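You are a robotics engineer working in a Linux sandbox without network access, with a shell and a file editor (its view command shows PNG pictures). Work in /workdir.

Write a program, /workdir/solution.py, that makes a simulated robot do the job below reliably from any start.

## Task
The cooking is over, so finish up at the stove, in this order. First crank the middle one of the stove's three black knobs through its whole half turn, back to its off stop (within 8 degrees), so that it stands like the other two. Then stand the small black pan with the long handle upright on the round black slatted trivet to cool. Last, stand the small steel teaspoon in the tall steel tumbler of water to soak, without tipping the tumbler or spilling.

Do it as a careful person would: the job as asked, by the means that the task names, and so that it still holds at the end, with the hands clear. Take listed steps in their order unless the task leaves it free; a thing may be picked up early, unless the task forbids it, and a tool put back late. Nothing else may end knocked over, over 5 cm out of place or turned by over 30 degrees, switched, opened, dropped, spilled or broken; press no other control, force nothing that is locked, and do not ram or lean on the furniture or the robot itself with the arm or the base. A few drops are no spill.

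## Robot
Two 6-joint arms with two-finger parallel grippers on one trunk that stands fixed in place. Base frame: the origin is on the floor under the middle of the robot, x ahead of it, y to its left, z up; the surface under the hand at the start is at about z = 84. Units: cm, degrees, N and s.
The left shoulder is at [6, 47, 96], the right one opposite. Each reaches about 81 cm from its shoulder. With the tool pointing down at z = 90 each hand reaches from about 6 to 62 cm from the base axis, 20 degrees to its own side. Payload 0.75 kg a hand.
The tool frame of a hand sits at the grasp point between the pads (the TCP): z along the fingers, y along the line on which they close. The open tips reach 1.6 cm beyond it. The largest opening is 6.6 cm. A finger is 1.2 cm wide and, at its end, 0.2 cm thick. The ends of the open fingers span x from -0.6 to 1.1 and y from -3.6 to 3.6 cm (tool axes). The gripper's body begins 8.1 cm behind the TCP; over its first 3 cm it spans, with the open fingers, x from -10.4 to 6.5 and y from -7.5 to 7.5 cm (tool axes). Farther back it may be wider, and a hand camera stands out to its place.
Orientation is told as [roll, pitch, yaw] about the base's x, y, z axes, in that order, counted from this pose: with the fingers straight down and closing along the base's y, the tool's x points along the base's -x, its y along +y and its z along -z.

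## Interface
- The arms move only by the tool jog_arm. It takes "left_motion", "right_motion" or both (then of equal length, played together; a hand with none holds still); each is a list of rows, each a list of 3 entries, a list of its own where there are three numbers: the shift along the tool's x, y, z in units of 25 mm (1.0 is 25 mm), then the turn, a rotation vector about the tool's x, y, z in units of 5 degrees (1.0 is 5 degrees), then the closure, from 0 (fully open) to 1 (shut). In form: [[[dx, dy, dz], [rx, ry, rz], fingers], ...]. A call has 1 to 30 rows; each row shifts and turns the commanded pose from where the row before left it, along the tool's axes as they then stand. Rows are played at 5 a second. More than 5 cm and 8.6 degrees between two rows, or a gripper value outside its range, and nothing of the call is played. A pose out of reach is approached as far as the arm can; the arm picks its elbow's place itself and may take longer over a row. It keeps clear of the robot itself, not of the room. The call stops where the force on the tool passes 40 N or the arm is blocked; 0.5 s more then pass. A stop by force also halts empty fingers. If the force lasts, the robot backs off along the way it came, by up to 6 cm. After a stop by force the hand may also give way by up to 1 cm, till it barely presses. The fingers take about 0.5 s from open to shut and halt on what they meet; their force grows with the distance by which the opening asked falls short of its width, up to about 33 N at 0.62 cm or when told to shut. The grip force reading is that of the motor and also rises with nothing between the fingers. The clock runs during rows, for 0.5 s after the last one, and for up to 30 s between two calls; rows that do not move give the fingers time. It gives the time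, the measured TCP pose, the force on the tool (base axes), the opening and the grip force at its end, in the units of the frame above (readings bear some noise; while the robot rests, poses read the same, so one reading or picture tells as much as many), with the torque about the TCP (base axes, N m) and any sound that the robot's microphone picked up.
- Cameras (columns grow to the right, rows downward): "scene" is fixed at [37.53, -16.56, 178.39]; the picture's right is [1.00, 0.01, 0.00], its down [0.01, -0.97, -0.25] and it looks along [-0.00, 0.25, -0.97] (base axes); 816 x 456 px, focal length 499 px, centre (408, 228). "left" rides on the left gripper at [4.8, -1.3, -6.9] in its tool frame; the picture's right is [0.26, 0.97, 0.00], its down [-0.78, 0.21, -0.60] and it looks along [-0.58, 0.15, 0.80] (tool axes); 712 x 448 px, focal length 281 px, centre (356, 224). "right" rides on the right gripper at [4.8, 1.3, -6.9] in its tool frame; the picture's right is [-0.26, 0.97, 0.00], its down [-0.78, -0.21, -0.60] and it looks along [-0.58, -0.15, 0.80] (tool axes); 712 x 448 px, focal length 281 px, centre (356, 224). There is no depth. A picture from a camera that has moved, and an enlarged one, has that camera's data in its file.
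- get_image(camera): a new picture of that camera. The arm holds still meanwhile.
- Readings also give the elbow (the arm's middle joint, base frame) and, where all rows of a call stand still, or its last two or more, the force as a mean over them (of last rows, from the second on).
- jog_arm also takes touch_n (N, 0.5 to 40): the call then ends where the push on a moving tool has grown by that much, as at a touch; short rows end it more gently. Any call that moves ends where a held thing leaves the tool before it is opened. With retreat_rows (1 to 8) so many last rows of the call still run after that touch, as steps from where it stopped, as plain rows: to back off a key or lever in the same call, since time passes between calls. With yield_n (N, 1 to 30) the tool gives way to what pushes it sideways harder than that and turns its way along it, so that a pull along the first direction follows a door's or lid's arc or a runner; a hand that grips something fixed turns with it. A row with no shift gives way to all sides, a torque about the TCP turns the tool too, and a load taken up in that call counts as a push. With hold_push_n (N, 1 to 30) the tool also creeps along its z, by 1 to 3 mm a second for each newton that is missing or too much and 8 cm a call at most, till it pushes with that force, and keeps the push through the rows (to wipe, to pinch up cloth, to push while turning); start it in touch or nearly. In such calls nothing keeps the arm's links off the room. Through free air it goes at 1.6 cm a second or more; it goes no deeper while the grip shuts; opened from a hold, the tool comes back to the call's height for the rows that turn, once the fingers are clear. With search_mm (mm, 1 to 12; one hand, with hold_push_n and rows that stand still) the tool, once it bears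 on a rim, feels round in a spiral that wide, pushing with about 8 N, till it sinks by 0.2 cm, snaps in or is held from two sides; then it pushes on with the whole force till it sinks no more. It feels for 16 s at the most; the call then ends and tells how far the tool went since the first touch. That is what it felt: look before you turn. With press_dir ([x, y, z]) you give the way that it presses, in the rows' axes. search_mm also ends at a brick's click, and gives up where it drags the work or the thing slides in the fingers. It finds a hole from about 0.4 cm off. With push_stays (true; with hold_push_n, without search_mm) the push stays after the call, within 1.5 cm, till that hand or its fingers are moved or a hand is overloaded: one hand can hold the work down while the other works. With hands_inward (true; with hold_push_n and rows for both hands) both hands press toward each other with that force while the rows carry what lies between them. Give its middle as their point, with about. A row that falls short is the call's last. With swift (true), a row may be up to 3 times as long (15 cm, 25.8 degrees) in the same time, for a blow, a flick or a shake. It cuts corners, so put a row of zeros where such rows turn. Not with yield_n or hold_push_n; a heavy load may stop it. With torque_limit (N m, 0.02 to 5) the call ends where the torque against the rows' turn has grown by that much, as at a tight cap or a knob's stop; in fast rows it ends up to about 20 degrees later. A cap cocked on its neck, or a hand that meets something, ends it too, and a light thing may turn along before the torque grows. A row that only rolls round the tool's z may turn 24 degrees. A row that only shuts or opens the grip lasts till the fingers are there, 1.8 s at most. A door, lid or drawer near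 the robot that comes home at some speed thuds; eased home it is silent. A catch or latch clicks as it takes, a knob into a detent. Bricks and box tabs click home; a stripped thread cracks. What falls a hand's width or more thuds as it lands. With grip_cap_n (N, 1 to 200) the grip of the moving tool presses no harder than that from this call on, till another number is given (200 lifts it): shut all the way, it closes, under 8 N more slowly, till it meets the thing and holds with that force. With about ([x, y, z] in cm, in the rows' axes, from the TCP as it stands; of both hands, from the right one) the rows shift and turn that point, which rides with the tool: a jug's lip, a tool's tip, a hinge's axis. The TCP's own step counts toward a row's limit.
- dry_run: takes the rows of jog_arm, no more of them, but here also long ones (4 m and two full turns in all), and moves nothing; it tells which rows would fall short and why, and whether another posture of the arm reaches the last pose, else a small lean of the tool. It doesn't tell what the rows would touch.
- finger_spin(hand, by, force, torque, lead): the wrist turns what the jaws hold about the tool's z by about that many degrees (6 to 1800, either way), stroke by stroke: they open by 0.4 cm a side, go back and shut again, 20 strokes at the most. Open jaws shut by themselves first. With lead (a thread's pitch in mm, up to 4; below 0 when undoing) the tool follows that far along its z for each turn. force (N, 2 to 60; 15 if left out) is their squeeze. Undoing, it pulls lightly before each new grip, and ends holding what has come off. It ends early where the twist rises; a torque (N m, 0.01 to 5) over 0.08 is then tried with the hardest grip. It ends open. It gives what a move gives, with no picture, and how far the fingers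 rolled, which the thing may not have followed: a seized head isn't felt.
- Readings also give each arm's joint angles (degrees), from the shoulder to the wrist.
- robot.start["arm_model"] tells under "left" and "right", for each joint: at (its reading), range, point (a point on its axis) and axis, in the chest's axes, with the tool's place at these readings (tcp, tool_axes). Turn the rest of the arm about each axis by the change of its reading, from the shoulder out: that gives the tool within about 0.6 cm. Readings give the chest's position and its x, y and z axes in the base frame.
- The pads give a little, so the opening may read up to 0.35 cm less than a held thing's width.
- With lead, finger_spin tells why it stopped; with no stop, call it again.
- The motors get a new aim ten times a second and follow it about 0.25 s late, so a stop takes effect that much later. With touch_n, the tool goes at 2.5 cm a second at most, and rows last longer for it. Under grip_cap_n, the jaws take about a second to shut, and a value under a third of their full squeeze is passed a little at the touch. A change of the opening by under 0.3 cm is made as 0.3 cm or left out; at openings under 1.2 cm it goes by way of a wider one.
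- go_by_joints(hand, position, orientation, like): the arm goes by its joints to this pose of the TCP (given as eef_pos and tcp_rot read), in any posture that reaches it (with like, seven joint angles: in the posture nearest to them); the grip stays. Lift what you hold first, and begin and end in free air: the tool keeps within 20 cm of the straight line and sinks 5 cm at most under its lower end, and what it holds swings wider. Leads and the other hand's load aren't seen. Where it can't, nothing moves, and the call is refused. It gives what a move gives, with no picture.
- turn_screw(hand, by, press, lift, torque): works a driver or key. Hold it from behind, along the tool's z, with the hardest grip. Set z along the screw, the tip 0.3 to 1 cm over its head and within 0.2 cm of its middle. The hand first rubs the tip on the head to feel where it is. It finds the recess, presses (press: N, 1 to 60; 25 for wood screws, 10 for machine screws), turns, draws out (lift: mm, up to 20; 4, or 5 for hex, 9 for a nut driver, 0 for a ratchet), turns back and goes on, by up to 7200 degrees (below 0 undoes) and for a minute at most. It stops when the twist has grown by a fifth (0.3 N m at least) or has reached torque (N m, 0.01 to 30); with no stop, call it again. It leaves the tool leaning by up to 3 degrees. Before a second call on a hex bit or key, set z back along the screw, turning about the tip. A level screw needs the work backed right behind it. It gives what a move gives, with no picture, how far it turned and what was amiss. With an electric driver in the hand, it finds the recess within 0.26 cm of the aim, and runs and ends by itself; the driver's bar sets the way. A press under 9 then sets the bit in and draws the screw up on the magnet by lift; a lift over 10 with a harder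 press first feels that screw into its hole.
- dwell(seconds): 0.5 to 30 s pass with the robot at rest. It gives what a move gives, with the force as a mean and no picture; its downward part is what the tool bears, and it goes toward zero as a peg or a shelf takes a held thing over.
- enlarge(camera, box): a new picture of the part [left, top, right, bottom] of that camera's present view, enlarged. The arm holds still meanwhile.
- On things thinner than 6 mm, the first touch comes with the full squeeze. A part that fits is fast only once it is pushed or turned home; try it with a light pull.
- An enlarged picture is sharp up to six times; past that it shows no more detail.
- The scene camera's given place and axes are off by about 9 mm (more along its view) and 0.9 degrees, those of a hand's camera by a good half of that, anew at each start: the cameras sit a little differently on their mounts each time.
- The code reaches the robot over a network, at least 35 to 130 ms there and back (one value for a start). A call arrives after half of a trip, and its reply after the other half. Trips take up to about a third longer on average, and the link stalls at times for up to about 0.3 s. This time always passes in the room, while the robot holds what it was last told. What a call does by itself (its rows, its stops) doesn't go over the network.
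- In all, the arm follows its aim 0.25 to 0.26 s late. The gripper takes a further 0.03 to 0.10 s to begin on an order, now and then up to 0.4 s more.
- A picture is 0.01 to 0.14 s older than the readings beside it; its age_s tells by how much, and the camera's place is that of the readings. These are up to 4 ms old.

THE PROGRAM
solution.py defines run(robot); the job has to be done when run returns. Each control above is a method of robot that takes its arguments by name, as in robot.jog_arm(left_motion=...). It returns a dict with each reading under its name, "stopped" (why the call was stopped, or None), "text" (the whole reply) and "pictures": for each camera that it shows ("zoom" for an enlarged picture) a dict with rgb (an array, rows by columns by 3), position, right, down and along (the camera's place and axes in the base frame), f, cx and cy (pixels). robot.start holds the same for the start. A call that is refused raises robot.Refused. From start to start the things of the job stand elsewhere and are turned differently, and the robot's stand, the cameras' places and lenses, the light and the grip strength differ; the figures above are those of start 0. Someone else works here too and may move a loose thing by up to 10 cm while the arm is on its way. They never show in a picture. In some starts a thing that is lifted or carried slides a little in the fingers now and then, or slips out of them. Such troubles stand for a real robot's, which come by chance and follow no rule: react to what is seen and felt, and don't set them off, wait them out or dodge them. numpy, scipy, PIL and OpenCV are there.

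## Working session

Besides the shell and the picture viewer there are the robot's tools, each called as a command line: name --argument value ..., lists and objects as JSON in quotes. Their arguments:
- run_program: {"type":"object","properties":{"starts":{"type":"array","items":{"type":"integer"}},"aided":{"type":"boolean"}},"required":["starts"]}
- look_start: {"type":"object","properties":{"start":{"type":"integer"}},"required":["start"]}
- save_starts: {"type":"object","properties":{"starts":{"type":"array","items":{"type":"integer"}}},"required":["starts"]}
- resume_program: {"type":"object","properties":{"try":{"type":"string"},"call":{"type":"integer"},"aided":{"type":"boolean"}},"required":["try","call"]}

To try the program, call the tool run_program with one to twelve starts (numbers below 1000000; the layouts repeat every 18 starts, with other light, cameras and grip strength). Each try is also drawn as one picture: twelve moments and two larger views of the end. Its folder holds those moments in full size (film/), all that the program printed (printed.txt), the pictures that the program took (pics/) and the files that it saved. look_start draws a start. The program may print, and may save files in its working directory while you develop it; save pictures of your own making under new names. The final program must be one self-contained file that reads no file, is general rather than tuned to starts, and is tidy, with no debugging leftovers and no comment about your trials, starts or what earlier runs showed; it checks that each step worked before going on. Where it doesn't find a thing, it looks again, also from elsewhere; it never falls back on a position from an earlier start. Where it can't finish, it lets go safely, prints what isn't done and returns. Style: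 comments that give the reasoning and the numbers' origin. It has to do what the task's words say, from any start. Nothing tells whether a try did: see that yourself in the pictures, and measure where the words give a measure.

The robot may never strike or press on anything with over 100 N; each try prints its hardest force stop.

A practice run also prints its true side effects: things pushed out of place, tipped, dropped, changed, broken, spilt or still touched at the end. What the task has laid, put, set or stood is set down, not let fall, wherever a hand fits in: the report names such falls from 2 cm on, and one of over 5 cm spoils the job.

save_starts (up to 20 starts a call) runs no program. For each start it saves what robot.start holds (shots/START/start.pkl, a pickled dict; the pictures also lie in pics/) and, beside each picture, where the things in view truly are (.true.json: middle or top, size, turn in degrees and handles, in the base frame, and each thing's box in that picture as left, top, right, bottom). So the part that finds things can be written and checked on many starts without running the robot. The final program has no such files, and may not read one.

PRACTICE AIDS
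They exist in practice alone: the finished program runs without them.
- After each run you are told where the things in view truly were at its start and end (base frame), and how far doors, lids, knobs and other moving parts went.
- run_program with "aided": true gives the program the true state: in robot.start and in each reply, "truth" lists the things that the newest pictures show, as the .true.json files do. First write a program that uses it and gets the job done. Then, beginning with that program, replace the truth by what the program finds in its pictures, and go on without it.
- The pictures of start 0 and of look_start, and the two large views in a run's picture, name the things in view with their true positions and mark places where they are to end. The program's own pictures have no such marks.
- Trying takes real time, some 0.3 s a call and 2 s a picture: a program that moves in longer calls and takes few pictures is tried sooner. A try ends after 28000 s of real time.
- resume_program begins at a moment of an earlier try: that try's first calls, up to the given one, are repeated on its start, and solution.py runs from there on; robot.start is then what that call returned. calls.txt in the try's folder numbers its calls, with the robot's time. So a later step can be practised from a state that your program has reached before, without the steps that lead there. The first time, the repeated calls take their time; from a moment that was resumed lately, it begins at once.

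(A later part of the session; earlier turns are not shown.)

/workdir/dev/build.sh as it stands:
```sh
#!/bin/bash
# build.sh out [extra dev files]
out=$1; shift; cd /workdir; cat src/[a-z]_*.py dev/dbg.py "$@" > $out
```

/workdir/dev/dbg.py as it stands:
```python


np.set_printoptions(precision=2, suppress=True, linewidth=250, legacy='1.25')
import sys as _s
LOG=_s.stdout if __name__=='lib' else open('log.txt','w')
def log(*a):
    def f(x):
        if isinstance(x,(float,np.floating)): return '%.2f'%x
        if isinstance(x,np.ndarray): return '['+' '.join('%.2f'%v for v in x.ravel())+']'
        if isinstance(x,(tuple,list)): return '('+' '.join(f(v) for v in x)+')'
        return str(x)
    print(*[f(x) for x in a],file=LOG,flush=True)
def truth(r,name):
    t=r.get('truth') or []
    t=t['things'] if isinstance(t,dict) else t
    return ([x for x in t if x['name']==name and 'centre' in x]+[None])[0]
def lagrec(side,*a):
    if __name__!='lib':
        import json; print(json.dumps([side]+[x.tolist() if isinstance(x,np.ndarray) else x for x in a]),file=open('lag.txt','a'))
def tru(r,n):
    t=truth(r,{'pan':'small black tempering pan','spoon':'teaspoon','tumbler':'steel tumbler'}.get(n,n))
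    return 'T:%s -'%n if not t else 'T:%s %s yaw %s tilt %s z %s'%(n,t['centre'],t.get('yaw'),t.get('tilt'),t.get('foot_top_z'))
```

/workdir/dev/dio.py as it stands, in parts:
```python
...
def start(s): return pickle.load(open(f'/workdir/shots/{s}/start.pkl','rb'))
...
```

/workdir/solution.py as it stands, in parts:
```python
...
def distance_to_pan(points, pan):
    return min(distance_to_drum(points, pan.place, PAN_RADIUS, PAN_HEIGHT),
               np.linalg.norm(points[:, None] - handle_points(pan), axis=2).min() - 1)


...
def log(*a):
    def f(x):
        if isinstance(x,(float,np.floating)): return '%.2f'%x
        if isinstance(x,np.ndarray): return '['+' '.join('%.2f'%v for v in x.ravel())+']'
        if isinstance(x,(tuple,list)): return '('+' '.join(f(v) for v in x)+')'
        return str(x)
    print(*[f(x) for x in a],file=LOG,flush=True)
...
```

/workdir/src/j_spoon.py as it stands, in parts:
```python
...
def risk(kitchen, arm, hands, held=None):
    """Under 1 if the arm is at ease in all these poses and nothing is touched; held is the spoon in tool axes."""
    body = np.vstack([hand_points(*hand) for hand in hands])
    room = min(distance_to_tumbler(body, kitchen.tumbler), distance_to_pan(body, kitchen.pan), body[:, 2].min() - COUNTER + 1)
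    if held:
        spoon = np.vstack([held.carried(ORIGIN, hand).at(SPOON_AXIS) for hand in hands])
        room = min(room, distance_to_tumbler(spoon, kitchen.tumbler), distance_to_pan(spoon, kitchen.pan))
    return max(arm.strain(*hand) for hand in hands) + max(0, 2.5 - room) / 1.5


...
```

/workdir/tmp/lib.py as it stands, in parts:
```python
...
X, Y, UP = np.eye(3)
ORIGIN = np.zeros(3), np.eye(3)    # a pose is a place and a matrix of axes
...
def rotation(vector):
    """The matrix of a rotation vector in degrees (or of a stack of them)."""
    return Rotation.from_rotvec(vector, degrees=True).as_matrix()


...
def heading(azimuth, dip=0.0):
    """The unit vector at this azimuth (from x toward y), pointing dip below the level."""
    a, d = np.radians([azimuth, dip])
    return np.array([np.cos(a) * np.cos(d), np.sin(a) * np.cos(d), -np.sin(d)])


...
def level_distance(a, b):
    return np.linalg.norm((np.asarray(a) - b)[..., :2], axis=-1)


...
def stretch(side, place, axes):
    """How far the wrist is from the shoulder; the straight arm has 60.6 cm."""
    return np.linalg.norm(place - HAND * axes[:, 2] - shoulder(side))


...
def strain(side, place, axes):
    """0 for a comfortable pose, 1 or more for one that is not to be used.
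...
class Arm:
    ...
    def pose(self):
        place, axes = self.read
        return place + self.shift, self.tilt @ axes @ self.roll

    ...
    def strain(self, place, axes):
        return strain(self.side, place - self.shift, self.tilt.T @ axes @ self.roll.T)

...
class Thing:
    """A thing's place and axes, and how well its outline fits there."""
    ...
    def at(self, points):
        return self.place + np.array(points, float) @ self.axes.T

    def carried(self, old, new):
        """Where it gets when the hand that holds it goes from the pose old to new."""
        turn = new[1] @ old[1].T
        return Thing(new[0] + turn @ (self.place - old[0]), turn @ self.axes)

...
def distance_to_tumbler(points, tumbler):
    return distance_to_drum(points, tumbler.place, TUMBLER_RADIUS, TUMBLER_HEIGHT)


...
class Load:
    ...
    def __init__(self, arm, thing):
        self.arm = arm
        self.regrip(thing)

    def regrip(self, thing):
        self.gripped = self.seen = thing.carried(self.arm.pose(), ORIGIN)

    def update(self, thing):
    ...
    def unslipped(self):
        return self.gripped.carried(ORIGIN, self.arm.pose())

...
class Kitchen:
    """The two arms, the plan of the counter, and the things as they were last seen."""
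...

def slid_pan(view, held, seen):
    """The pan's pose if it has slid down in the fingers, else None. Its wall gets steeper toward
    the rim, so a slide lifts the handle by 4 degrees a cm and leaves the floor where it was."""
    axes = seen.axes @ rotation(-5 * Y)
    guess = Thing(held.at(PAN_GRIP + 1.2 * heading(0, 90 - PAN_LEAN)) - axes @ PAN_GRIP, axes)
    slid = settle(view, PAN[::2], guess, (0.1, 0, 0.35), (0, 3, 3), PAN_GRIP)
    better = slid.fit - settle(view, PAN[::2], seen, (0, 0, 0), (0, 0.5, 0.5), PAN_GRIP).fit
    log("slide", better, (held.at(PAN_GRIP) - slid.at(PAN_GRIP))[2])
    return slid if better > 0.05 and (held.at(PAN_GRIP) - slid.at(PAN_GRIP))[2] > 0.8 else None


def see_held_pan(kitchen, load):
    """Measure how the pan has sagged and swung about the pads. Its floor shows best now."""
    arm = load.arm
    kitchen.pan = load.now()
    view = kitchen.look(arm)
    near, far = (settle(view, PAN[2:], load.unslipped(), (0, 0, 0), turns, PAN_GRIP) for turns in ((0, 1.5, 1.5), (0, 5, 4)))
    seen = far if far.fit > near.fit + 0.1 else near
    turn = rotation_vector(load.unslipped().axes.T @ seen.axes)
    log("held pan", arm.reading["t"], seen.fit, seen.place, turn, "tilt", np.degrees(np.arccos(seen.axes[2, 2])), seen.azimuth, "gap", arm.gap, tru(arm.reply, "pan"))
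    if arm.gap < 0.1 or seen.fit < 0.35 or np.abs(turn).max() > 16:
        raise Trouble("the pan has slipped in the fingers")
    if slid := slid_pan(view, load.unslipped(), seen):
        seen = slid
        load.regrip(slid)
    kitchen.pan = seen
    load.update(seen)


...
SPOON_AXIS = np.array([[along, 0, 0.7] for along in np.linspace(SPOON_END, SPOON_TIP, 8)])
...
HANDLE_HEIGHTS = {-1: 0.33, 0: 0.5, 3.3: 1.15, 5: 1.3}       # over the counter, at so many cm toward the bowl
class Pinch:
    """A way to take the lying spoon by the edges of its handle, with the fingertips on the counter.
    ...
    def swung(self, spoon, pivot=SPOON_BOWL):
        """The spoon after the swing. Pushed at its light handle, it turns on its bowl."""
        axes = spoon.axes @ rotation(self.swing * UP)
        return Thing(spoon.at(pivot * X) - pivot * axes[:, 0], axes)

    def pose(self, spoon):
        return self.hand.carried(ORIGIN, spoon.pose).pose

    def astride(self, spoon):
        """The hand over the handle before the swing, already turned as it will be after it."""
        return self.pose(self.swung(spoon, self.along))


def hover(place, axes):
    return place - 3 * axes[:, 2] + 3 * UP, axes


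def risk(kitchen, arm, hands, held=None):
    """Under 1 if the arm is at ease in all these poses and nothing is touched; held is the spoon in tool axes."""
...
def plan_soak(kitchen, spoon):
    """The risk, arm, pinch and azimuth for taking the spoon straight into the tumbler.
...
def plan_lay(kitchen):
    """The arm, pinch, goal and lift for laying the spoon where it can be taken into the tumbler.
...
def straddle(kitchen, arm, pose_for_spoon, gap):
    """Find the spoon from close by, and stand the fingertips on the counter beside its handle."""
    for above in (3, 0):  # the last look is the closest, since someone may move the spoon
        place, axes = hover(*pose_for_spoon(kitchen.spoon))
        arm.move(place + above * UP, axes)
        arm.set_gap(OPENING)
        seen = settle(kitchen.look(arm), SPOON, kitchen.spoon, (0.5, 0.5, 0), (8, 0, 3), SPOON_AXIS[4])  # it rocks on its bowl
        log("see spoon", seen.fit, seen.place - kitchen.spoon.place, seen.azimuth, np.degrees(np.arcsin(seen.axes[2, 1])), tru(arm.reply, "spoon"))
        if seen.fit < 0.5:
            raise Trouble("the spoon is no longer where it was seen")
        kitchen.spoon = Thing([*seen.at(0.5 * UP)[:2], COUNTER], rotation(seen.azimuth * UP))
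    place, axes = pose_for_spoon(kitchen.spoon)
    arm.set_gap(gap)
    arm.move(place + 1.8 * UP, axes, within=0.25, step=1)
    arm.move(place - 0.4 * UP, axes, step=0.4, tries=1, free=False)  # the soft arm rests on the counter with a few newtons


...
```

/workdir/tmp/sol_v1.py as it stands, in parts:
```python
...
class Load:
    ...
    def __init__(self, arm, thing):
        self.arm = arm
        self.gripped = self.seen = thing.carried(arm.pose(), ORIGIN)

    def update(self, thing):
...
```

```bash
cd /workdir && python3 - <<'E'
def sub(f,a,b,n=1):
    s=open(f).read(); assert s.count(a)>=1,(f,a); open(f,'w').write(s.replace(a,b,n))
s=open('src/i_pan.py').read(); a=s.index('def slid_pan'); b=s.index('def see_held_pan'); open('src/i_pan.py','w').write(s[:a]+s[b:])
sub('src/i_pan.py','''    if slid := slid_pan(view, load.unslipped(), seen):
        seen = slid
        load.regrip(slid)
''','')
sub('src/g_kitchen.py','''        self.regrip(thing)

    def regrip(self, thing):
        self.gripped = self.seen = thing.carried(self.arm.pose(), ORIGIN)
''','''        self.gripped = self.seen = thing.carried(arm.pose(), ORIGIN)
''')
sub('src/j_spoon.py','''        if seen.fit < 0.5:
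''','''        if seen.fit < 0.43 + 0.1 * level_distance(seen.place, kitchen.spoon.place):  # the bare grain gives up to 0.43
''')
E
dev/build.sh tmp/lib.py; dev/build.sh solution.py; cat > tmp/sp2.py <<'E'
import sys,time; sys.path[:0]=['dev','tmp']
import lib; from lib import *; import dio
lib.LOG=open('/dev/null','w')
class F: pass
rng=np.random.default_rng(int(sys.argv[1]))
for s,d in ((0,[0,0,0]),(1,[0,5,0]),(14,[5,5,0])):
    r=F(); r.start=dio.start(s); K=Kitchen(r); d=np.array(d); print('start',s)
    K.trivet=Thing(np.array([38,28,84])+d); K.tumbler=Thing(np.array([44,-17,84])+d); K.pan=Thing(np.array([36.2,28,85.8])+d); K.clearing=np.array([42,4.2,84])+d
    for a in range(int(sys.argv[1]),360,40):
        m=rng.uniform(7,10)*heading(a)
        K.spoon=Thing(np.array([55,-1.8,84])+d+m,rotation((-90+rng.uniform(-6,6))*UP)); t=time.time()
        if distance_to_tumbler(K.spoon.at(SPOON_AXIS),K.tumbler)<1.5: continue
        try: arm,p,g,l=plan_lay(K); print(m[:2].round(1),arm.side,p.name,g.azimuth.round(),l,'then %.2f'%plan_soak(K,g)[0],'%.1fs'%(time.time()-t),flush=True)
        except Trouble as e: print(m[:2].round(1),e)
E
python3 tmp/sp2.py 0 > tmp/o1 2>&1 & python3 tmp/sp2.py 20 > tmp/o2 2>&1; wait; paste tmp/o1 tmp/o2 | column -t -s$'\t'
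```

```text
bash: column: command not found
```

```bash
cd /workdir && paste tmp/o1 tmp/o2
```

```text
start 0	start 0
[8.9 0. ] left (-1, 50, 0, 45) 20.0 1.6 then 0.00 1.1s	[7.4 2.7] left (0, 50, 0, 45) 20.0 1.6 then 0.00 1.1s
[5.5 4.6] left (0, 40, 0, 45) 20.0 1.6 then 0.00 1.1s	[3.7 6.4] left (0, 40, 0, 45) 20.0 1.6 then 0.00 1.2s
[1.6 9.3] left (0, 30, 0, 30) 20.0 1.6 then 0.00 1.2s	[-1.4  8.1] left (0, 30, 0, 15) 20.0 1.6 then 0.00 1.2s
[-4.4  7.6] left (0, 30, 0, 0) 20.0 1.6 then 0.00 1.1s	[-5.6  4.7] left (0, 30, 0, 0) 20.0 1.6 then 0.00 1.1s
[-8.1  3. ] left (0, 30, 0, 0) 20.0 1.6 then 0.00 1.1s	[-9.1  0. ] left (0, 30, 0, 45) 20.0 1.6 then 0.00 1.8s
[-4.8 -8.3] the spoon cannot be reached safely	[-1.4 -7.8] left (0, 50, 0, 30) 20.0 1.6 then 0.00 1.2s
[ 1.6 -9. ] right (5, -40, 180, 0) -160.0 10 then 2.00 1.7s	[ 3.6 -6.2] left (-1, 50, 0, 30) 20.0 1.6 then 0.00 2.0s
[ 7.3 -6.2] the spoon cannot be reached safely	[ 8.9 -3.2] the spoon cannot be reached safely
start 1	start 1
[7.9 0. ] left (0, 40, 0, 45) 20.0 1.6 then 0.00 1.0s	[7.5 2.7] left (0, 40, 0, 45) 20.0 1.6 then 0.00 1.1s
[5.4 4.6] left (0, 40, 0, 45) 20.0 1.6 then 0.00 1.1s	[4.2 7.3] left (0, 30, 0, 45) 20.0 1.6 then 0.00 1.1s
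[1.6 8.9] left (0, 30, 0, 15) 20.0 1.6 then 0.00 0.9s	[-1.5  8.5] left (0, 30, 0, 0) 20.0 1.6 then 0.00 1.0s
[-4.4  7.7] left (3.3, 30, 0, 0) 20.0 1.6 then 0.00 1.0s	[-7.   5.9] left (5, 30, 0, 0) 20.0 1.6 then 0.00 1.0s
[-9.4  3.4] left (3.3, 20, 0, 0) 20.0 1.6 then 0.00 1.0s	[-8.4  0. ] left (0, 20, 0, 30) 20.0 1.6 then 0.00 1.6s
[-4.5 -7.9] left (0, 40, 0, 30) 20.0 1.6 then 0.00 1.7s	[-1.3 -7.3] left (0, 40, 0, 30) 20.0 1.6 then 0.00 1.1s
[ 1.3 -7.3] left (0, 40, 0, 30) 20.0 1.6 then 0.00 1.3s	[ 3.9 -6.7] left (-1, 40, 0, 30) 20.0 1.6 then 0.00 1.4s
[ 6.6 -5.5] left (0, 50, 0, 45) 20.0 1.6 then 0.00 1.1s	[ 8.5 -3.1] left (0, 50, 0, 45) 20.0 1.6 then 0.00 1.0s
start 14	start 14
[8.5 0. ] left (-1, 50, 0, 45) 20.0 1.6 then 0.00 1.0s	[8.8 3.2] left (0, 50, 0, 45) 40.0 1.6 then 0.00 1.0s
[7.5 6.3] left (0, 40, 0, 45) 20.0 1.6 then 0.00 1.0s	[4.6 8. ] left (0, 40, 0, 45) 20.0 1.6 then 0.00 1.0s
[1.5 8.6] left (0, 30, 0, 45) 20.0 1.6 then 0.00 1.1s	[-1.5  8.5] left (0, 30, 0, 30) 20.0 1.6 then 0.00 1.1s
[-4.4  7.6] left (0, 30, 0, 15) 20.0 1.6 then 0.00 1.0s	[-7.2  6.1] left (0, 30, 0, 15) 20.0 1.6 then 0.00 1.1s
[-7.7  2.8] left (0, 30, 0, 0) 20.0 1.6 then 0.00 1.0s	[-8.3  0. ] left (0, 30, 0, 15) 20.0 1.6 then 0.00 1.5s
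[-3.6 -6.3] left (0, 40, 0, 30) 20.0 1.6 then 0.00 1.0s	[-1.7 -9.8] left (-1, 50, 0, 30) 40.0 1.6 then 0.00 1.0s
[ 1.6 -9.2] the spoon cannot be reached safely	[ 4.2 -7.2] the spoon cannot be reached safely
[ 7.4 -6.2] the spoon cannot be reached safely	[ 6.7 -2.4] the spoon cannot be reached safely
```

```bash
cd /workdir && cat > tmp/sp3.py <<'E'
import sys,time; sys.path[:0]=['dev','tmp']
import lib; from lib import *; import dio
lib.LOG=open('/dev/null','w')
class F: pass
for s,d,ms in ((0,[0,0,0],[(-4.8,-8.3),(1.6,-9),(0,-10),(5,-8)]),(14,[5,5,0],[(1.6,-9.2),(4.2,-7.2),(6.7,-2.4),(0,-10)])):
    r=F(); r.start=dio.start(s); K=Kitchen(r); d=np.array(d); print('start',s)
    K.trivet=Thing(np.array([38,28,84])+d); K.tumbler=Thing(np.array([44,-17,84])+d); K.pan=Thing(np.array([36.2,28,85.8])+d); K.clearing=np.array([42,4.2,84])+d
    for m in ms:
        K.spoon=Thing(np.array([55,-1.8,84])+d+[*m,0],rotation(-90*UP)); print(m)
        for arm in K.arms.values():
            res=[]
            for p in [Pinch(a,pi,ro,sw) for a in HANDLE_HEIGHTS for pi in (-50,-40,-30,-20,0,20,30,40,50) for ro in (0,180) for sw in (range(-60,61,15) if a<=0 else [0])]:
                first=p.astride(K.spoon); hands=[first,hover(*first),p.pose(p.swung(K.spoon))]
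                st=max(arm.strain(*h) for h in hands); rk=risk(K,arm,hands); res.append((round(rk,2),round(st,2),p.name,round(stretch(arm.side,*first),1)))
            print('  ',arm.side,*sorted(res)[:3])
E
python3 tmp/sp3.py
```

```text
start 0
(-4.8, -8.3)
   left (0.4, 0.4, (-1, 50, 0, 15), 56.6) (0.41, 0.41, (-1, 50, 0, 45), 55.0) (0.54, 0.54, (0, 50, 0, 30), 56.0)
   right (0.79, 0.1, (-1, 50, 0, 60), 55.0) (1.31, 1.31, (-1, 50, 0, 45), 59.4) (1.36, 0, (0, 50, 0, 60), 54.2)
(1.6, -9)
   left (1.43, 1.43, (-1, 50, 0, 30), 59.9) (2.05, 2.0, (-1, 40, 0, 30), 62.7) (2.23, 2.23, (-1, 50, 0, 15), 61.7)
   right (0.0, 0, (5, -50, 180, 0), 53.0) (0.41, 0, (5, -40, 0, 0), 54.0) (0.41, 0, (5, -40, 180, 0), 54.0)
(0, -10)
   left (1.38, 1.2, (-1, 50, 0, 30), 59.5) (2.17, 2.17, (-1, 40, 0, 15), 63.7) (2.23, 2.23, (-1, 50, 0, 15), 61.2)
   right (0.28, 0, (5, -50, 180, 0), 51.2) (0.89, 0, (5, -40, 0, 0), 52.1) (0.89, 0, (5, -40, 180, 0), 52.1)
(5, -8)
   left (2.23, 2.23, (-1, 50, 0, 30), 61.7) (2.23, 2.23, (0, 50, 0, 30), 62.6) (2.24, 2.24, (-1, 50, 0, 15), 63.7)
   right (0.38, 0.25, (0, -50, 180, -15), 54.2) (0.4, 0.4, (5, -50, 180, 0), 56.6) (0.51, 0.51, (3.3, -50, 180, 0), 57.1)
start 14
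(1.6, -9.2)
   left (1.91, 1.91, (-1, 50, 0, 30), 60.5) (2.23, 2.04, (-1, 40, 0, 30), 63.2) (2.23, 2.23, (0, 50, 0, 30), 61.3)
   right (1.09, 1.09, (5, -50, 180, 0), 59.3) (1.82, 1.38, (3.3, -50, 180, 0), 59.9) (1.84, 1.5, (5, -40, 0, 0), 60.3)
(4.2, -7.2)
   left (2.22, 1.63, (-1, 50, 0, 45), 60.2) (2.23, 2.23, (-1, 50, 0, 30), 61.3) (2.23, 2.23, (0, 50, 0, 30), 62.1)
   right (2.13, 2.13, (5, -40, 180, 0), 63.5) (2.23, 2.23, (5, -50, 180, 0), 62.5) (2.24, 2.24, (3.3, -50, 180, 0), 63.0)
(6.7, -2.4)
   left (1.1, 1.1, (-1, 50, 0, 45), 59.3) (1.3, 1.06, (-1, 50, 0, 60), 59.3) (1.54, 1.54, (0, 50, 0, 45), 60.1)
   right (2.89, 2.89, (0, -50, 180, -15), 64.9) (2.9, 2.9, (5, -50, 180, 0), 66.6) (3.0, 3.0, (0, -40, 180, -60), 63.9)
(0, -10)
   left (1.49, 1.31, (-1, 50, 0, 30), 59.7) (2.23, 2.23, (-1, 50, 0, 15), 61.9) (2.23, 2.23, (0, 50, 0, 15), 62.6)
   right (0.92, 0.64, (5, -50, 180, 0), 57.5) (1.78, 0.89, (5, -40, 0, 0), 58.6) (1.78, 0.89, (5, -40, 180, 0), 58.6)
```

```bash
cd /workdir && python3 - <<'E'
def sub(f,a,b,n=1):
    s=open(f).read(); assert s.count(a)>=1,(f,a); open(f,'w').write(s.replace(a,b,n))
sub('src/j_spoon.py','room = min(room, distance_to_tumbler(spoon, kitchen.tumbler), distance_to_pan(spoon, kitchen.pan))','room = min(room, distance_to_tumbler(spoon, kitchen.tumbler) + 0.7, distance_to_pan(spoon, kitchen.pan) + 0.7)')
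E
dev/build.sh solution.py; cat > dev/sum.sh <<'E'
#!/bin/bash
# one summary per start of a run
for r in runs/$1_*; do L=$r/log.txt; echo "== $r: $(cut -c1-200 $r/printed.txt | tail -1)"
echo " knob: $(grep "^stroke" $L | awk '{print $(NF-1)}' | tr '\n' ' ') | nofix $(grep -c 'fix None' $L) | stops $(grep -c ' STOP\|REFUSED' $L) | pan tilts $(grep '^held pan\|^set down' $L | grep -o 'tilt [0-9]* z' | awk '{printf "%s ",$2}') | scene spoon $(grep '^survey' $L | sed 's/.*(spoon //; s/.* \([0-9.]*\))))/\1/; s/))//' | tr '\n' ' ')"
echo " spoon fits: $(grep '^see spoon' $L | awk '{printf "%s ",$3}') gaps $(grep '^spoon gripped\|^lifted\|^carried\|^brought\|^hanging\|^down' $L | sed 's/spoon gripped/g/' | awk '{printf "%s%s ",substr($1,1,1),$2}')"
grep "TROUBLE" $L | cut -c1-90 | uniq -c; grep "^down" $L | sed 's/.*T:spoon \(\[[^]]*\]\).* z \(\[[^]]*\]\) T:tumbler \(\[[^]]*\]\).*tilt \([0-9]*\).*/ down \1 z \2 tumbler \3 tilt \4/' | cut -c1-120
done
E
chmod +x dev/sum.sh
```

```text
(no output)
```

run_program --starts '[19,33,22,25,26,27,28,29]' --aided true

```text
start 19: the program ran to its end; ended at 313 s after 180 calls; force stops 1, the hardest at 40 N; side effects: none; picture: runs/026_start19/film.png
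truly, at the start (base frame, cm): middle gas knob middle [72.7, 17.4, 88.9], turned to 180.0 degrees (shut 0.0, open 180.0); small black tempering pan middle [42.0, 3.2, 87.3], turned -90.0 degrees; trivet top [38.0, 33.0, 85.8], turned -90.0 degrees; teaspoon middle [55.0, 0.0, 84.7], turned -90.0 degrees; trivet middle [38.0, 33.0, 84.9], turned -90.0 degrees; steel tumbler middle [44.0, -12.0, 89.2], turned -90.0 degrees; kitchen scale middle [40.0, -37.0, 84.9], turned -86.0 degrees; pot tongs handle middle [66.0, 45.9, 85.3], turned to -6.0 degrees (shut -6.0, open 35.0); lighter plunger middle [60.1, 1.4, 85.0], slid to -0.0 (shut 0.0, open 1.4); steel pot tongs middle [63.6, 47.2, 85.6], turned 151.0 degrees; left gas knob middle [72.7, 28.3, 88.9], turned to -0.0 degrees (shut 0.0, open 180.0); kitchen scale tare button middle [31.8, -43.1, 85.9], slid to -0.0 (shut 0.0, open 0.2)
truly, at the end (base frame, cm): middle gas knob middle [72.7, 17.4, 88.9], turned to -0.0 degrees (shut 0.0, open 180.0); small black tempering pan middle [41.8, 32.4, 89.1], turned 0.0 degrees; trivet top [38.0, 33.0, 85.8], turned -90.0 degrees; teaspoon middle [45.9, -13.0, 91.2], turned 146.0 degrees; tumbler top [44.0, -12.0, 84.4], turned -90.0 degrees; trivet middle [38.0, 33.0, 84.9], turned -90.0 degrees; kitchen scale tare button middle [31.8, -43.1, 85.9], slid to -0.0 (shut 0.0, open 0.2); steel tumbler middle [44.0, -12.0, 89.2], turned -90.0 degrees; kitchen scale middle [40.0, -37.0, 84.9], turned -86.0 degrees
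truly, parts that move: middle gas knob turns from 0 (shut) to 180 (open) degrees: 180 at the start, -0 to 180 on the way, -0 at the end; pot tongs handle turns from -6 (shut) to 35 (open) degrees: -6 at the start, -6 to -6 on the way, -6 at the end; lighter plunger slides from 0 (shut) to 14 (open) mm: -0 at the start, -0 to -0 on the way, -0 at the end; left gas knob turns from 0 (shut) to 180 (open) degrees: -0 at the start, -0 to -0 on the way, -0 at the end; kitchen scale tare button slides from 0 (shut) to 2 (open) mm: -0 at the start, -0 to -0 on the way, -0 at the end; right gas knob turns from 0 (shut) to 180 (open) degrees: -0 at the start, -0 to -0 on the way, -0 at the end
All done.

start 33: the program ran to its end; ended at 448 s after 277 calls; force stops 0; side effects: none; picture: runs/026_start33/film.png
truly, at the start (base frame, cm): middle gas knob middle [72.7, 12.4, 88.9], turned to 180.0 degrees (shut 0.0, open 180.0); small black tempering pan middle [42.0, -1.8, 87.3], turned -90.0 degrees; trivet top [38.0, 28.0, 85.8], turned -90.0 degrees; teaspoon middle [55.0, -5.0, 84.7], turned -90.0 degrees; tumbler top [44.0, -17.0, 84.4], turned -90.0 degrees; steel tumbler middle [44.0, -17.0, 89.2], turned -90.0 degrees; trivet middle [38.0, 28.0, 84.9], turned -90.0 degrees; lighter plunger middle [60.1, -3.6, 85.0], slid to -0.0 (shut 0.0, open 1.4); kitchen scale middle [40.0, -42.0, 84.9], turned -86.0 degrees; kitchen scale tare button middle [31.8, -48.1, 85.9], slid to -0.0 (shut 0.0, open 0.2)
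truly, at the end (base frame, cm): middle gas knob middle [72.7, 12.4, 88.9], turned to -0.0 degrees (shut 0.0, open 180.0); small black tempering pan middle [42.3, 28.4, 89.1], turned 8.0 degrees; trivet top [38.0, 28.0, 85.8], turned -90.0 degrees; teaspoon middle [44.2, -14.8, 91.1], turned -89.0 degrees; tumbler top [44.0, -17.0, 84.4], turned -90.0 degrees; trivet middle [38.0, 28.0, 84.9], turned -90.0 degrees; steel tumbler middle [44.0, -17.0, 89.2], turned -90.0 degrees; kitchen scale tare button middle [31.8, -48.1, 85.9], slid to -0.0 (shut 0.0, open 0.2); kitchen scale middle [40.0, -42.0, 84.9], turned -86.0 degrees
truly, parts that move: middle gas knob turns from 0 (shut) to 180 (open) degrees: 180 at the start, -0 to 180 on the way, -0 at the end; lighter plunger slides from 0 (shut) to 14 (open) mm: -0 at the start, -0 to -0 on the way, -0 at the end; kitchen scale tare button slides from 0 (shut) to 2 (open) mm: -0 at the start, -0 to -0 on the way, -0 at the end; left gas knob turns from 0 (shut) to 180 (open) degrees: -0 at the start, -0 to -0 on the way, -0 at the end; pot tongs handle turns from -6 (shut) to 35 (open) degrees: -6 at the start, -6 to -6 on the way, -6 at the end; right gas knob turns from 0 (shut) to 180 (open) degrees: -0 at the start, -0 to -0 on the way, -0 at the end; top drawer slides from 0 (shut) to 475 (open) mm: 0 at the start, 0 to 0 on the way, 0 at the end
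All done.

start 22: the program ran to its end; ended at 280 s after 171 calls; force stops 0; side effects: none; picture: runs/026_start22/film.png
truly, at the start (base frame, cm): middle gas knob middle [72.7, 12.4, 88.9], turned to 180.0 degrees (shut 0.0, open 180.0); small black tempering pan middle [42.0, -1.7, 87.3], turned -90.0 degrees; trivet top [38.0, 28.0, 85.8], turned -90.0 degrees; teaspoon middle [55.0, -5.0, 84.7], turned -90.0 degrees; tumbler top [44.0, -17.0, 84.4], turned -90.0 degrees; trivet middle [38.0, 28.0, 84.9], turned -90.0 degrees; steel tumbler middle [44.0, -17.0, 89.2], turned -90.0 degrees; lighter plunger middle [60.1, -3.6, 85.0], slid to -0.0 (shut 0.0, open 1.4); steel gas lighter middle [68.0, -5.5, 84.9], turned 166.0 degrees; left gas knob middle [72.7, 23.3, 88.9], turned to -0.0 degrees (shut 0.0, open 180.0); kitchen scale middle [40.0, -42.0, 84.9], turned -86.0 degrees; pot tongs handle middle [66.0, 40.9, 85.3], turned to -6.0 degrees (shut -6.0, open 35.0); steel pot tongs middle [63.6, 42.2, 85.6], turned 151.0 degrees; right gas knob middle [72.7, 1.2, 88.9], turned to -0.0 degrees (shut 0.0, open 180.0)
truly, at the end (base frame, cm): middle gas knob middle [72.7, 12.4, 88.9], turned to 0.0 degrees (shut 0.0, open 180.0); small black tempering pan middle [42.0, 27.7, 89.1], turned 1.0 degrees; trivet top [38.0, 28.0, 85.8], turned -90.0 degrees; teaspoon middle [45.5, -16.6, 90.9], turned 172.0 degrees; tumbler top [44.0, -17.0, 84.4], turned -90.0 degrees; trivet middle [38.0, 28.0, 84.9], turned -90.0 degrees; steel tumbler middle [44.0, -17.0, 89.2], turned -90.0 degrees; kitchen scale tare button middle [31.8, -48.1, 85.9], slid to -0.0 (shut 0.0, open 0.2); kitchen scale middle [40.0, -42.0, 84.9], turned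 -86.0 degrees
truly, parts that move: middle gas knob turns from 0 (shut) to 180 (open) degrees: 180 at the start, -0 to 180 on the way, 0 at the end; lighter plunger slides from 0 (shut) to 14 (open) mm: -0 at the start, -0 to -0 on the way, -0 at the end; left gas knob turns from 0 (shut) to 180 (open) degrees: -0 at the start, -0 to -0 on the way, -0 at the end; pot tongs handle turns from -6 (shut) to 35 (open) degrees: -6 at the start, -6 to -6 on the way, -6 at the end; right gas knob turns from 0 (shut) to 180 (open) degrees: -0 at the start, -0 to -0 on the way, -0 at the end; kitchen scale tare button slides from 0 (shut) to 2 (open) mm: -0 at the start, -0 to -0 on the way, -0 at the end
All done.

start 25: the program ran to its end; ended at 317 s after 192 calls; force stops 0; side effects: none; picture: runs/026_start25/film.png
truly, at the start (base frame, cm): middle gas knob middle [72.7, 12.4, 88.9], turned to 180.0 degrees (shut 0.0, open 180.0); small black tempering pan middle [42.0, -1.7, 87.3], turned -90.0 degrees; trivet top [38.0, 28.0, 85.8], turned -90.0 degrees; teaspoon middle [55.0, -5.0, 84.7], turned -90.0 degrees; tumbler top [44.0, -17.0, 84.4], turned -90.0 degrees; trivet middle [38.0, 28.0, 84.9], turned -90.0 degrees; steel tumbler middle [44.0, -17.0, 89.2], turned -90.0 degrees; lighter plunger middle [60.1, -3.6, 85.0], slid to -0.0 (shut 0.0, open 1.4); kitchen scale middle [40.0, -42.0, 84.9], turned -86.0 degrees
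truly, at the end (base frame, cm): middle gas knob middle [72.7, 12.4, 88.9], turned to -0.0 degrees (shut 0.0, open 180.0); small black tempering pan middle [42.0, 28.0, 89.1], turned 1.0 degrees; trivet top [38.0, 28.0, 85.8], turned -90.0 degrees; teaspoon middle [46.0, -18.0, 91.2], turned 144.0 degrees; tumbler top [44.0, -17.0, 84.4], turned -90.0 degrees; trivet middle [38.0, 28.0, 84.9], turned -90.0 degrees; steel tumbler middle [44.0, -17.0, 89.2], turned -90.0 degrees; kitchen scale tare button middle [31.8, -48.1, 85.9], slid to -0.0 (shut 0.0, open 0.2); kitchen scale middle [40.0, -42.0, 84.9], turned -86.0 degrees
truly, parts that move: middle gas knob turns from 0 (shut) to 180 (open) degrees: 180 at the start, -0 to 180 on the way, -0 at the end; lighter plunger slides from 0 (shut) to 14 (open) mm: -0 at the start, -0 to -0 on the way, -0 at the end; kitchen scale tare button slides from 0 (shut) to 2 (open) mm: -0 at the start, -0 to -0 on the way, -0 at the end; left gas knob turns from 0 (shut) to 180 (open) degrees: -0 at the start, -0 to -0 on the way, -0 at the end; pot tongs handle turns from -6 (shut) to 35 (open) degrees: -6 at the start, -6 to -6 on the way, -6 at the end; right gas knob turns from 0 (shut) to 180 (open) degrees: -0 at the start, -0 to -0 on the way, -0 at the end
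All done.

start 26: the program ran to its end; ended at 256 s after 171 calls; force stops 0; side effects: none; picture: runs/026_start26/film.png
truly, at the start (base frame, cm): middle gas knob middle [72.7, 12.4, 88.9], turned to 180.0 degrees (shut 0.0, open 180.0); small black tempering pan middle [42.0, -1.7, 87.3], turned -90.0 degrees; trivet top [38.0, 28.0, 85.8], turned -90.0 degrees; teaspoon middle [55.0, -5.0, 84.7], turned -90.0 degrees; steel tumbler middle [44.0, -17.0, 89.2], turned -90.0 degrees; trivet middle [38.0, 28.0, 84.9], turned -90.0 degrees; lighter plunger middle [60.1, -3.6, 85.0], slid to -0.0 (shut 0.0, open 1.4); steel gas lighter middle [68.0, -5.5, 84.9], turned 166.0 degrees; kitchen scale middle [40.0, -42.0, 84.9], turned -86.0 degrees; left gas knob middle [72.7, 23.3, 88.9], turned to -0.0 degrees (shut 0.0, open 180.0); pot tongs handle middle [66.0, 40.9, 85.3], turned to -6.0 degrees (shut -6.0, open 35.0); right gas knob middle [72.7, 1.2, 88.9], turned to -0.0 degrees (shut 0.0, open 180.0); steel pot tongs middle [63.6, 42.2, 85.6], turned 151.0 degrees; kitchen scale tare button middle [31.8, -48.1, 85.9], slid to -0.0 (shut 0.0, open 0.2); tall steel besan tin lid middle [65.0, -40.0, 96.5], turned -90.0 degrees
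truly, at the end (base frame, cm): middle gas knob middle [72.7, 12.4, 88.9], turned to -0.0 degrees (shut 0.0, open 180.0); small black tempering pan middle [41.8, 27.4, 89.1], turned -3.0 degrees; trivet top [38.0, 28.0, 85.8], turned -90.0 degrees; teaspoon middle [55.0, -5.0, 84.7], turned -90.0 degrees; tumbler top [44.0, -17.0, 84.4], turned -90.0 degrees; trivet middle [38.0, 28.0, 84.9], turned -90.0 degrees; steel tumbler middle [44.0, -17.0, 89.2], turned -90.0 degrees; kitchen scale tare button middle [31.8, -48.1, 85.9], slid to -0.0 (shut 0.0, open 0.2); kitchen scale middle [40.0, -42.0, 84.9], turned -86.0 degrees
truly, parts that move: middle gas knob turns from 0 (shut) to 180 (open) degrees: 180 at the start, -0 to 180 on the way, -0 at the end; lighter plunger slides from 0 (shut) to 14 (open) mm: -0 at the start, -0 to -0 on the way, -0 at the end; left gas knob turns from 0 (shut) to 180 (open) degrees: -0 at the start, -0 to -0 on the way, -0 at the end; pot tongs handle turns from -6 (shut) to 35 (open) degrees: -6 at the start, -6 to -6 on the way, -6 at the end; right gas knob turns from 0 (shut) to 180 (open) degrees: -0 at the start, -0 to -0 on the way, -0 at the end; kitchen scale tare button slides from 0 (shut) to 2 (open) mm: -0 at the start, -0 to -0 on the way, -0 at the end
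Not done: stand the teaspoon in the tumbler. Troubles: the spoon cannot be reached safely; the spoon is no longer where it was seen.

start 27: the program ran to its end; ended at 321 s after 206 calls; force stops 0; side effects: none; picture: runs/026_start27/film.png
truly, at the start (base frame, cm): middle gas knob middle [72.7, 12.4, 88.9], turned to 180.0 degrees (shut 0.0, open 180.0); small black tempering pan middle [42.0, -1.8, 87.3], turned -90.0 degrees; trivet top [38.0, 28.0, 85.8], turned -90.0 degrees; teaspoon middle [55.0, -5.0, 84.7], turned -90.0 degrees; steel tumbler middle [44.0, -17.0, 89.2], turned -90.0 degrees; trivet middle [38.0, 28.0, 84.9], turned -90.0 degrees; lighter plunger middle [60.1, -3.6, 85.0], slid to -0.0 (shut 0.0, open 1.4); kitchen scale middle [40.0, -42.0, 84.9], turned -86.0 degrees; steel gas lighter middle [68.0, -5.5, 84.9], turned 166.0 degrees; kitchen scale tare button middle [31.8, -48.1, 85.9], slid to -0.0 (shut 0.0, open 0.2); right gas knob middle [72.7, 1.2, 88.9], turned to -0.0 degrees (shut 0.0, open 180.0); tall steel besan tin lid middle [65.0, -40.0, 96.5], turned -90.0 degrees
truly, at the end (base frame, cm): middle gas knob middle [72.7, 12.4, 88.9], turned to 1.0 degrees (shut 0.0, open 180.0); small black tempering pan middle [42.3, 28.1, 89.1], turned 1.0 degrees; trivet top [38.0, 28.0, 85.8], turned -90.0 degrees; teaspoon middle [45.9, -16.8, 91.1], turned -175.0 degrees; tumbler top [44.0, -17.0, 84.4], turned -90.0 degrees; trivet middle [38.0, 28.0, 84.9], turned -90.0 degrees; steel tumbler middle [44.0, -17.0, 89.2], turned -90.0 degrees; kitchen scale tare button middle [31.8, -48.1, 85.9], slid to -0.0 (shut 0.0, open 0.2); kitchen scale middle [40.0, -42.0, 84.9], turned -86.0 degrees
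truly, parts that move: middle gas knob turns from 0 (shut) to 180 (open) degrees: 180 at the start, 1 to 180 on the way, 1 at the end; lighter plunger slides from 0 (shut) to 14 (open) mm: -0 at the start, -0 to -0 on the way, -0 at the end; kitchen scale tare button slides from 0 (shut) to 2 (open) mm: -0 at the start, -0 to -0 on the way, -0 at the end; right gas knob turns from 0 (shut) to 180 (open) degrees: -0 at the start, -0 to -0 on the way, -0 at the end; left gas knob turns from 0 (shut) to 180 (open) degrees: -0 at the start, -0 to -0 on the way, -0 at the end; pot tongs handle turns from -6 (shut) to 35 (open) degrees: -6 at the start, -6 to -6 on the way, -6 at the end
All done.

start 28: the program ran to its end; ended at 308 s after 185 calls; force stops 0; side effects: none; picture: runs/026_start28/film.png
truly, at the start (base frame, cm): middle gas knob middle [72.7, 12.4, 88.9], turned to 180.0 degrees (shut 0.0, open 180.0); small black tempering pan middle [42.0, -1.7, 87.3], turned -90.0 degrees; trivet top [38.0, 28.0, 85.8], turned -90.0 degrees; teaspoon middle [55.0, -5.0, 84.7], turned -90.0 degrees; tumbler top [44.0, -17.0, 84.4], turned -90.0 degrees; steel tumbler middle [44.0, -17.0, 89.2], turned -90.0 degrees; trivet middle [38.0, 28.0, 84.9], turned -90.0 degrees; lighter plunger middle [60.1, -3.6, 85.0], slid to -0.0 (shut 0.0, open 1.4); steel gas lighter middle [68.0, -5.5, 84.9], turned 166.0 degrees; kitchen scale middle [40.0, -42.0, 84.9], turned -86.0 degrees; right gas knob middle [72.7, 1.2, 88.9], turned to -0.0 degrees (shut 0.0, open 180.0); kitchen scale tare button middle [31.8, -48.1, 85.9], slid to -0.0 (shut 0.0, open 0.2); tall steel besan tin lid middle [65.0, -40.0, 96.5], turned -90.0 degrees
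truly, at the end (base frame, cm): middle gas knob middle [72.7, 12.4, 88.9], turned to -0.0 degrees (shut 0.0, open 180.0); small black tempering pan middle [41.8, 27.4, 89.1], turned 1.0 degrees; trivet top [38.0, 28.0, 85.8], turned -90.0 degrees; teaspoon middle [46.0, -16.8, 91.1], turned 171.0 degrees; tumbler top [44.0, -17.0, 84.4], turned -90.0 degrees; trivet middle [38.0, 28.0, 84.9], turned -90.0 degrees; steel tumbler middle [44.0, -17.0, 89.2], turned -90.0 degrees; kitchen scale tare button middle [31.8, -48.1, 85.9], slid to -0.0 (shut 0.0, open 0.2); kitchen scale middle [40.0, -42.0, 84.9], turned -86.0 degrees
truly, parts that move: middle gas knob turns from 0 (shut) to 180 (open) degrees: 180 at the start, -0 to 180 on the way, -0 at the end; lighter plunger slides from 0 (shut) to 14 (open) mm: -0 at the start, -0 to -0 on the way, -0 at the end; right gas knob turns from 0 (shut) to 180 (open) degrees: -0 at the start, -0 to -0 on the way, -0 at the end; kitchen scale tare button slides from 0 (shut) to 2 (open) mm: -0 at the start, -0 to -0 on the way, -0 at the end; left gas knob turns from 0 (shut) to 180 (open) degrees: -0 at the start, -0 to -0 on the way, -0 at the end; pot tongs handle turns from -6 (shut) to 35 (open) degrees: -6 at the start, -6 to -6 on the way, -6 at the end
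All done.

start 29: the program ran to its end; ended at 283 s after 170 calls; force stops 0; side effects: none; picture: runs/026_start29/film.png
truly, at the start (base frame, cm): middle gas knob middle [72.7, 12.4, 88.9], turned to 180.0 degrees (shut 0.0, open 180.0); small black tempering pan middle [42.0, -1.8, 87.3], turned -90.0 degrees; trivet top [38.0, 28.0, 85.8], turned -90.0 degrees; teaspoon middle [55.0, -5.0, 84.7], turned -90.0 degrees; steel tumbler middle [44.0, -17.0, 89.2], turned -90.0 degrees; trivet middle [38.0, 28.0, 84.9], turned -90.0 degrees; lighter plunger middle [60.1, -3.6, 85.0], slid to -0.0 (shut 0.0, open 1.4); kitchen scale middle [40.0, -42.0, 84.9], turned -86.0 degrees; steel gas lighter middle [68.0, -5.5, 84.9], turned 166.0 degrees; kitchen scale tare button middle [31.8, -48.1, 85.9], slid to -0.0 (shut 0.0, open 0.2); right gas knob middle [72.7, 1.2, 88.9], turned to -0.0 degrees (shut 0.0, open 180.0); tall steel besan tin lid middle [65.0, -40.0, 96.5], turned -90.0 degrees
truly, at the end (base frame, cm): middle gas knob middle [72.7, 12.4, 88.9], turned to 0.0 degrees (shut 0.0, open 180.0); small black tempering pan middle [42.2, 27.7, 89.1], turned 1.0 degrees; trivet top [38.0, 28.0, 85.8], turned -90.0 degrees; teaspoon middle [45.8, -16.5, 91.0], turned 170.0 degrees; tumbler top [44.0, -17.0, 84.4], turned -90.0 degrees; trivet middle [38.0, 28.0, 84.9], turned -90.0 degrees; steel tumbler middle [44.0, -17.0, 89.2], turned -90.0 degrees; kitchen scale tare button middle [31.8, -48.1, 85.9], slid to -0.0 (shut 0.0, open 0.2); kitchen scale middle [40.0, -42.0, 84.9], turned -86.0 degrees
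truly, parts that move: middle gas knob turns from 0 (shut) to 180 (open) degrees: 180 at the start, -0 to 180 on the way, 0 at the end; lighter plunger slides from 0 (shut) to 14 (open) mm: -0 at the start, -0 to -0 on the way, -0 at the end; kitchen scale tare button slides from 0 (shut) to 2 (open) mm: -0 at the start, -0 to -0 on the way, -0 at the end; right gas knob turns from 0 (shut) to 180 (open) degrees: -0 at the start, -0 to -0 on the way, -0 at the end; left gas knob turns from 0 (shut) to 180 (open) degrees: -0 at the start, -0 to -0 on the way, -0 at the end; pot tongs handle turns from -6 (shut) to 35 (open) degrees: -6 at the start, -6 to -6 on the way, -6 at the end; top drawer slides from 0 (shut) to 475 (open) mm: 0 at the start, 0 to 0 on the way, 0 at the end
All done.
```

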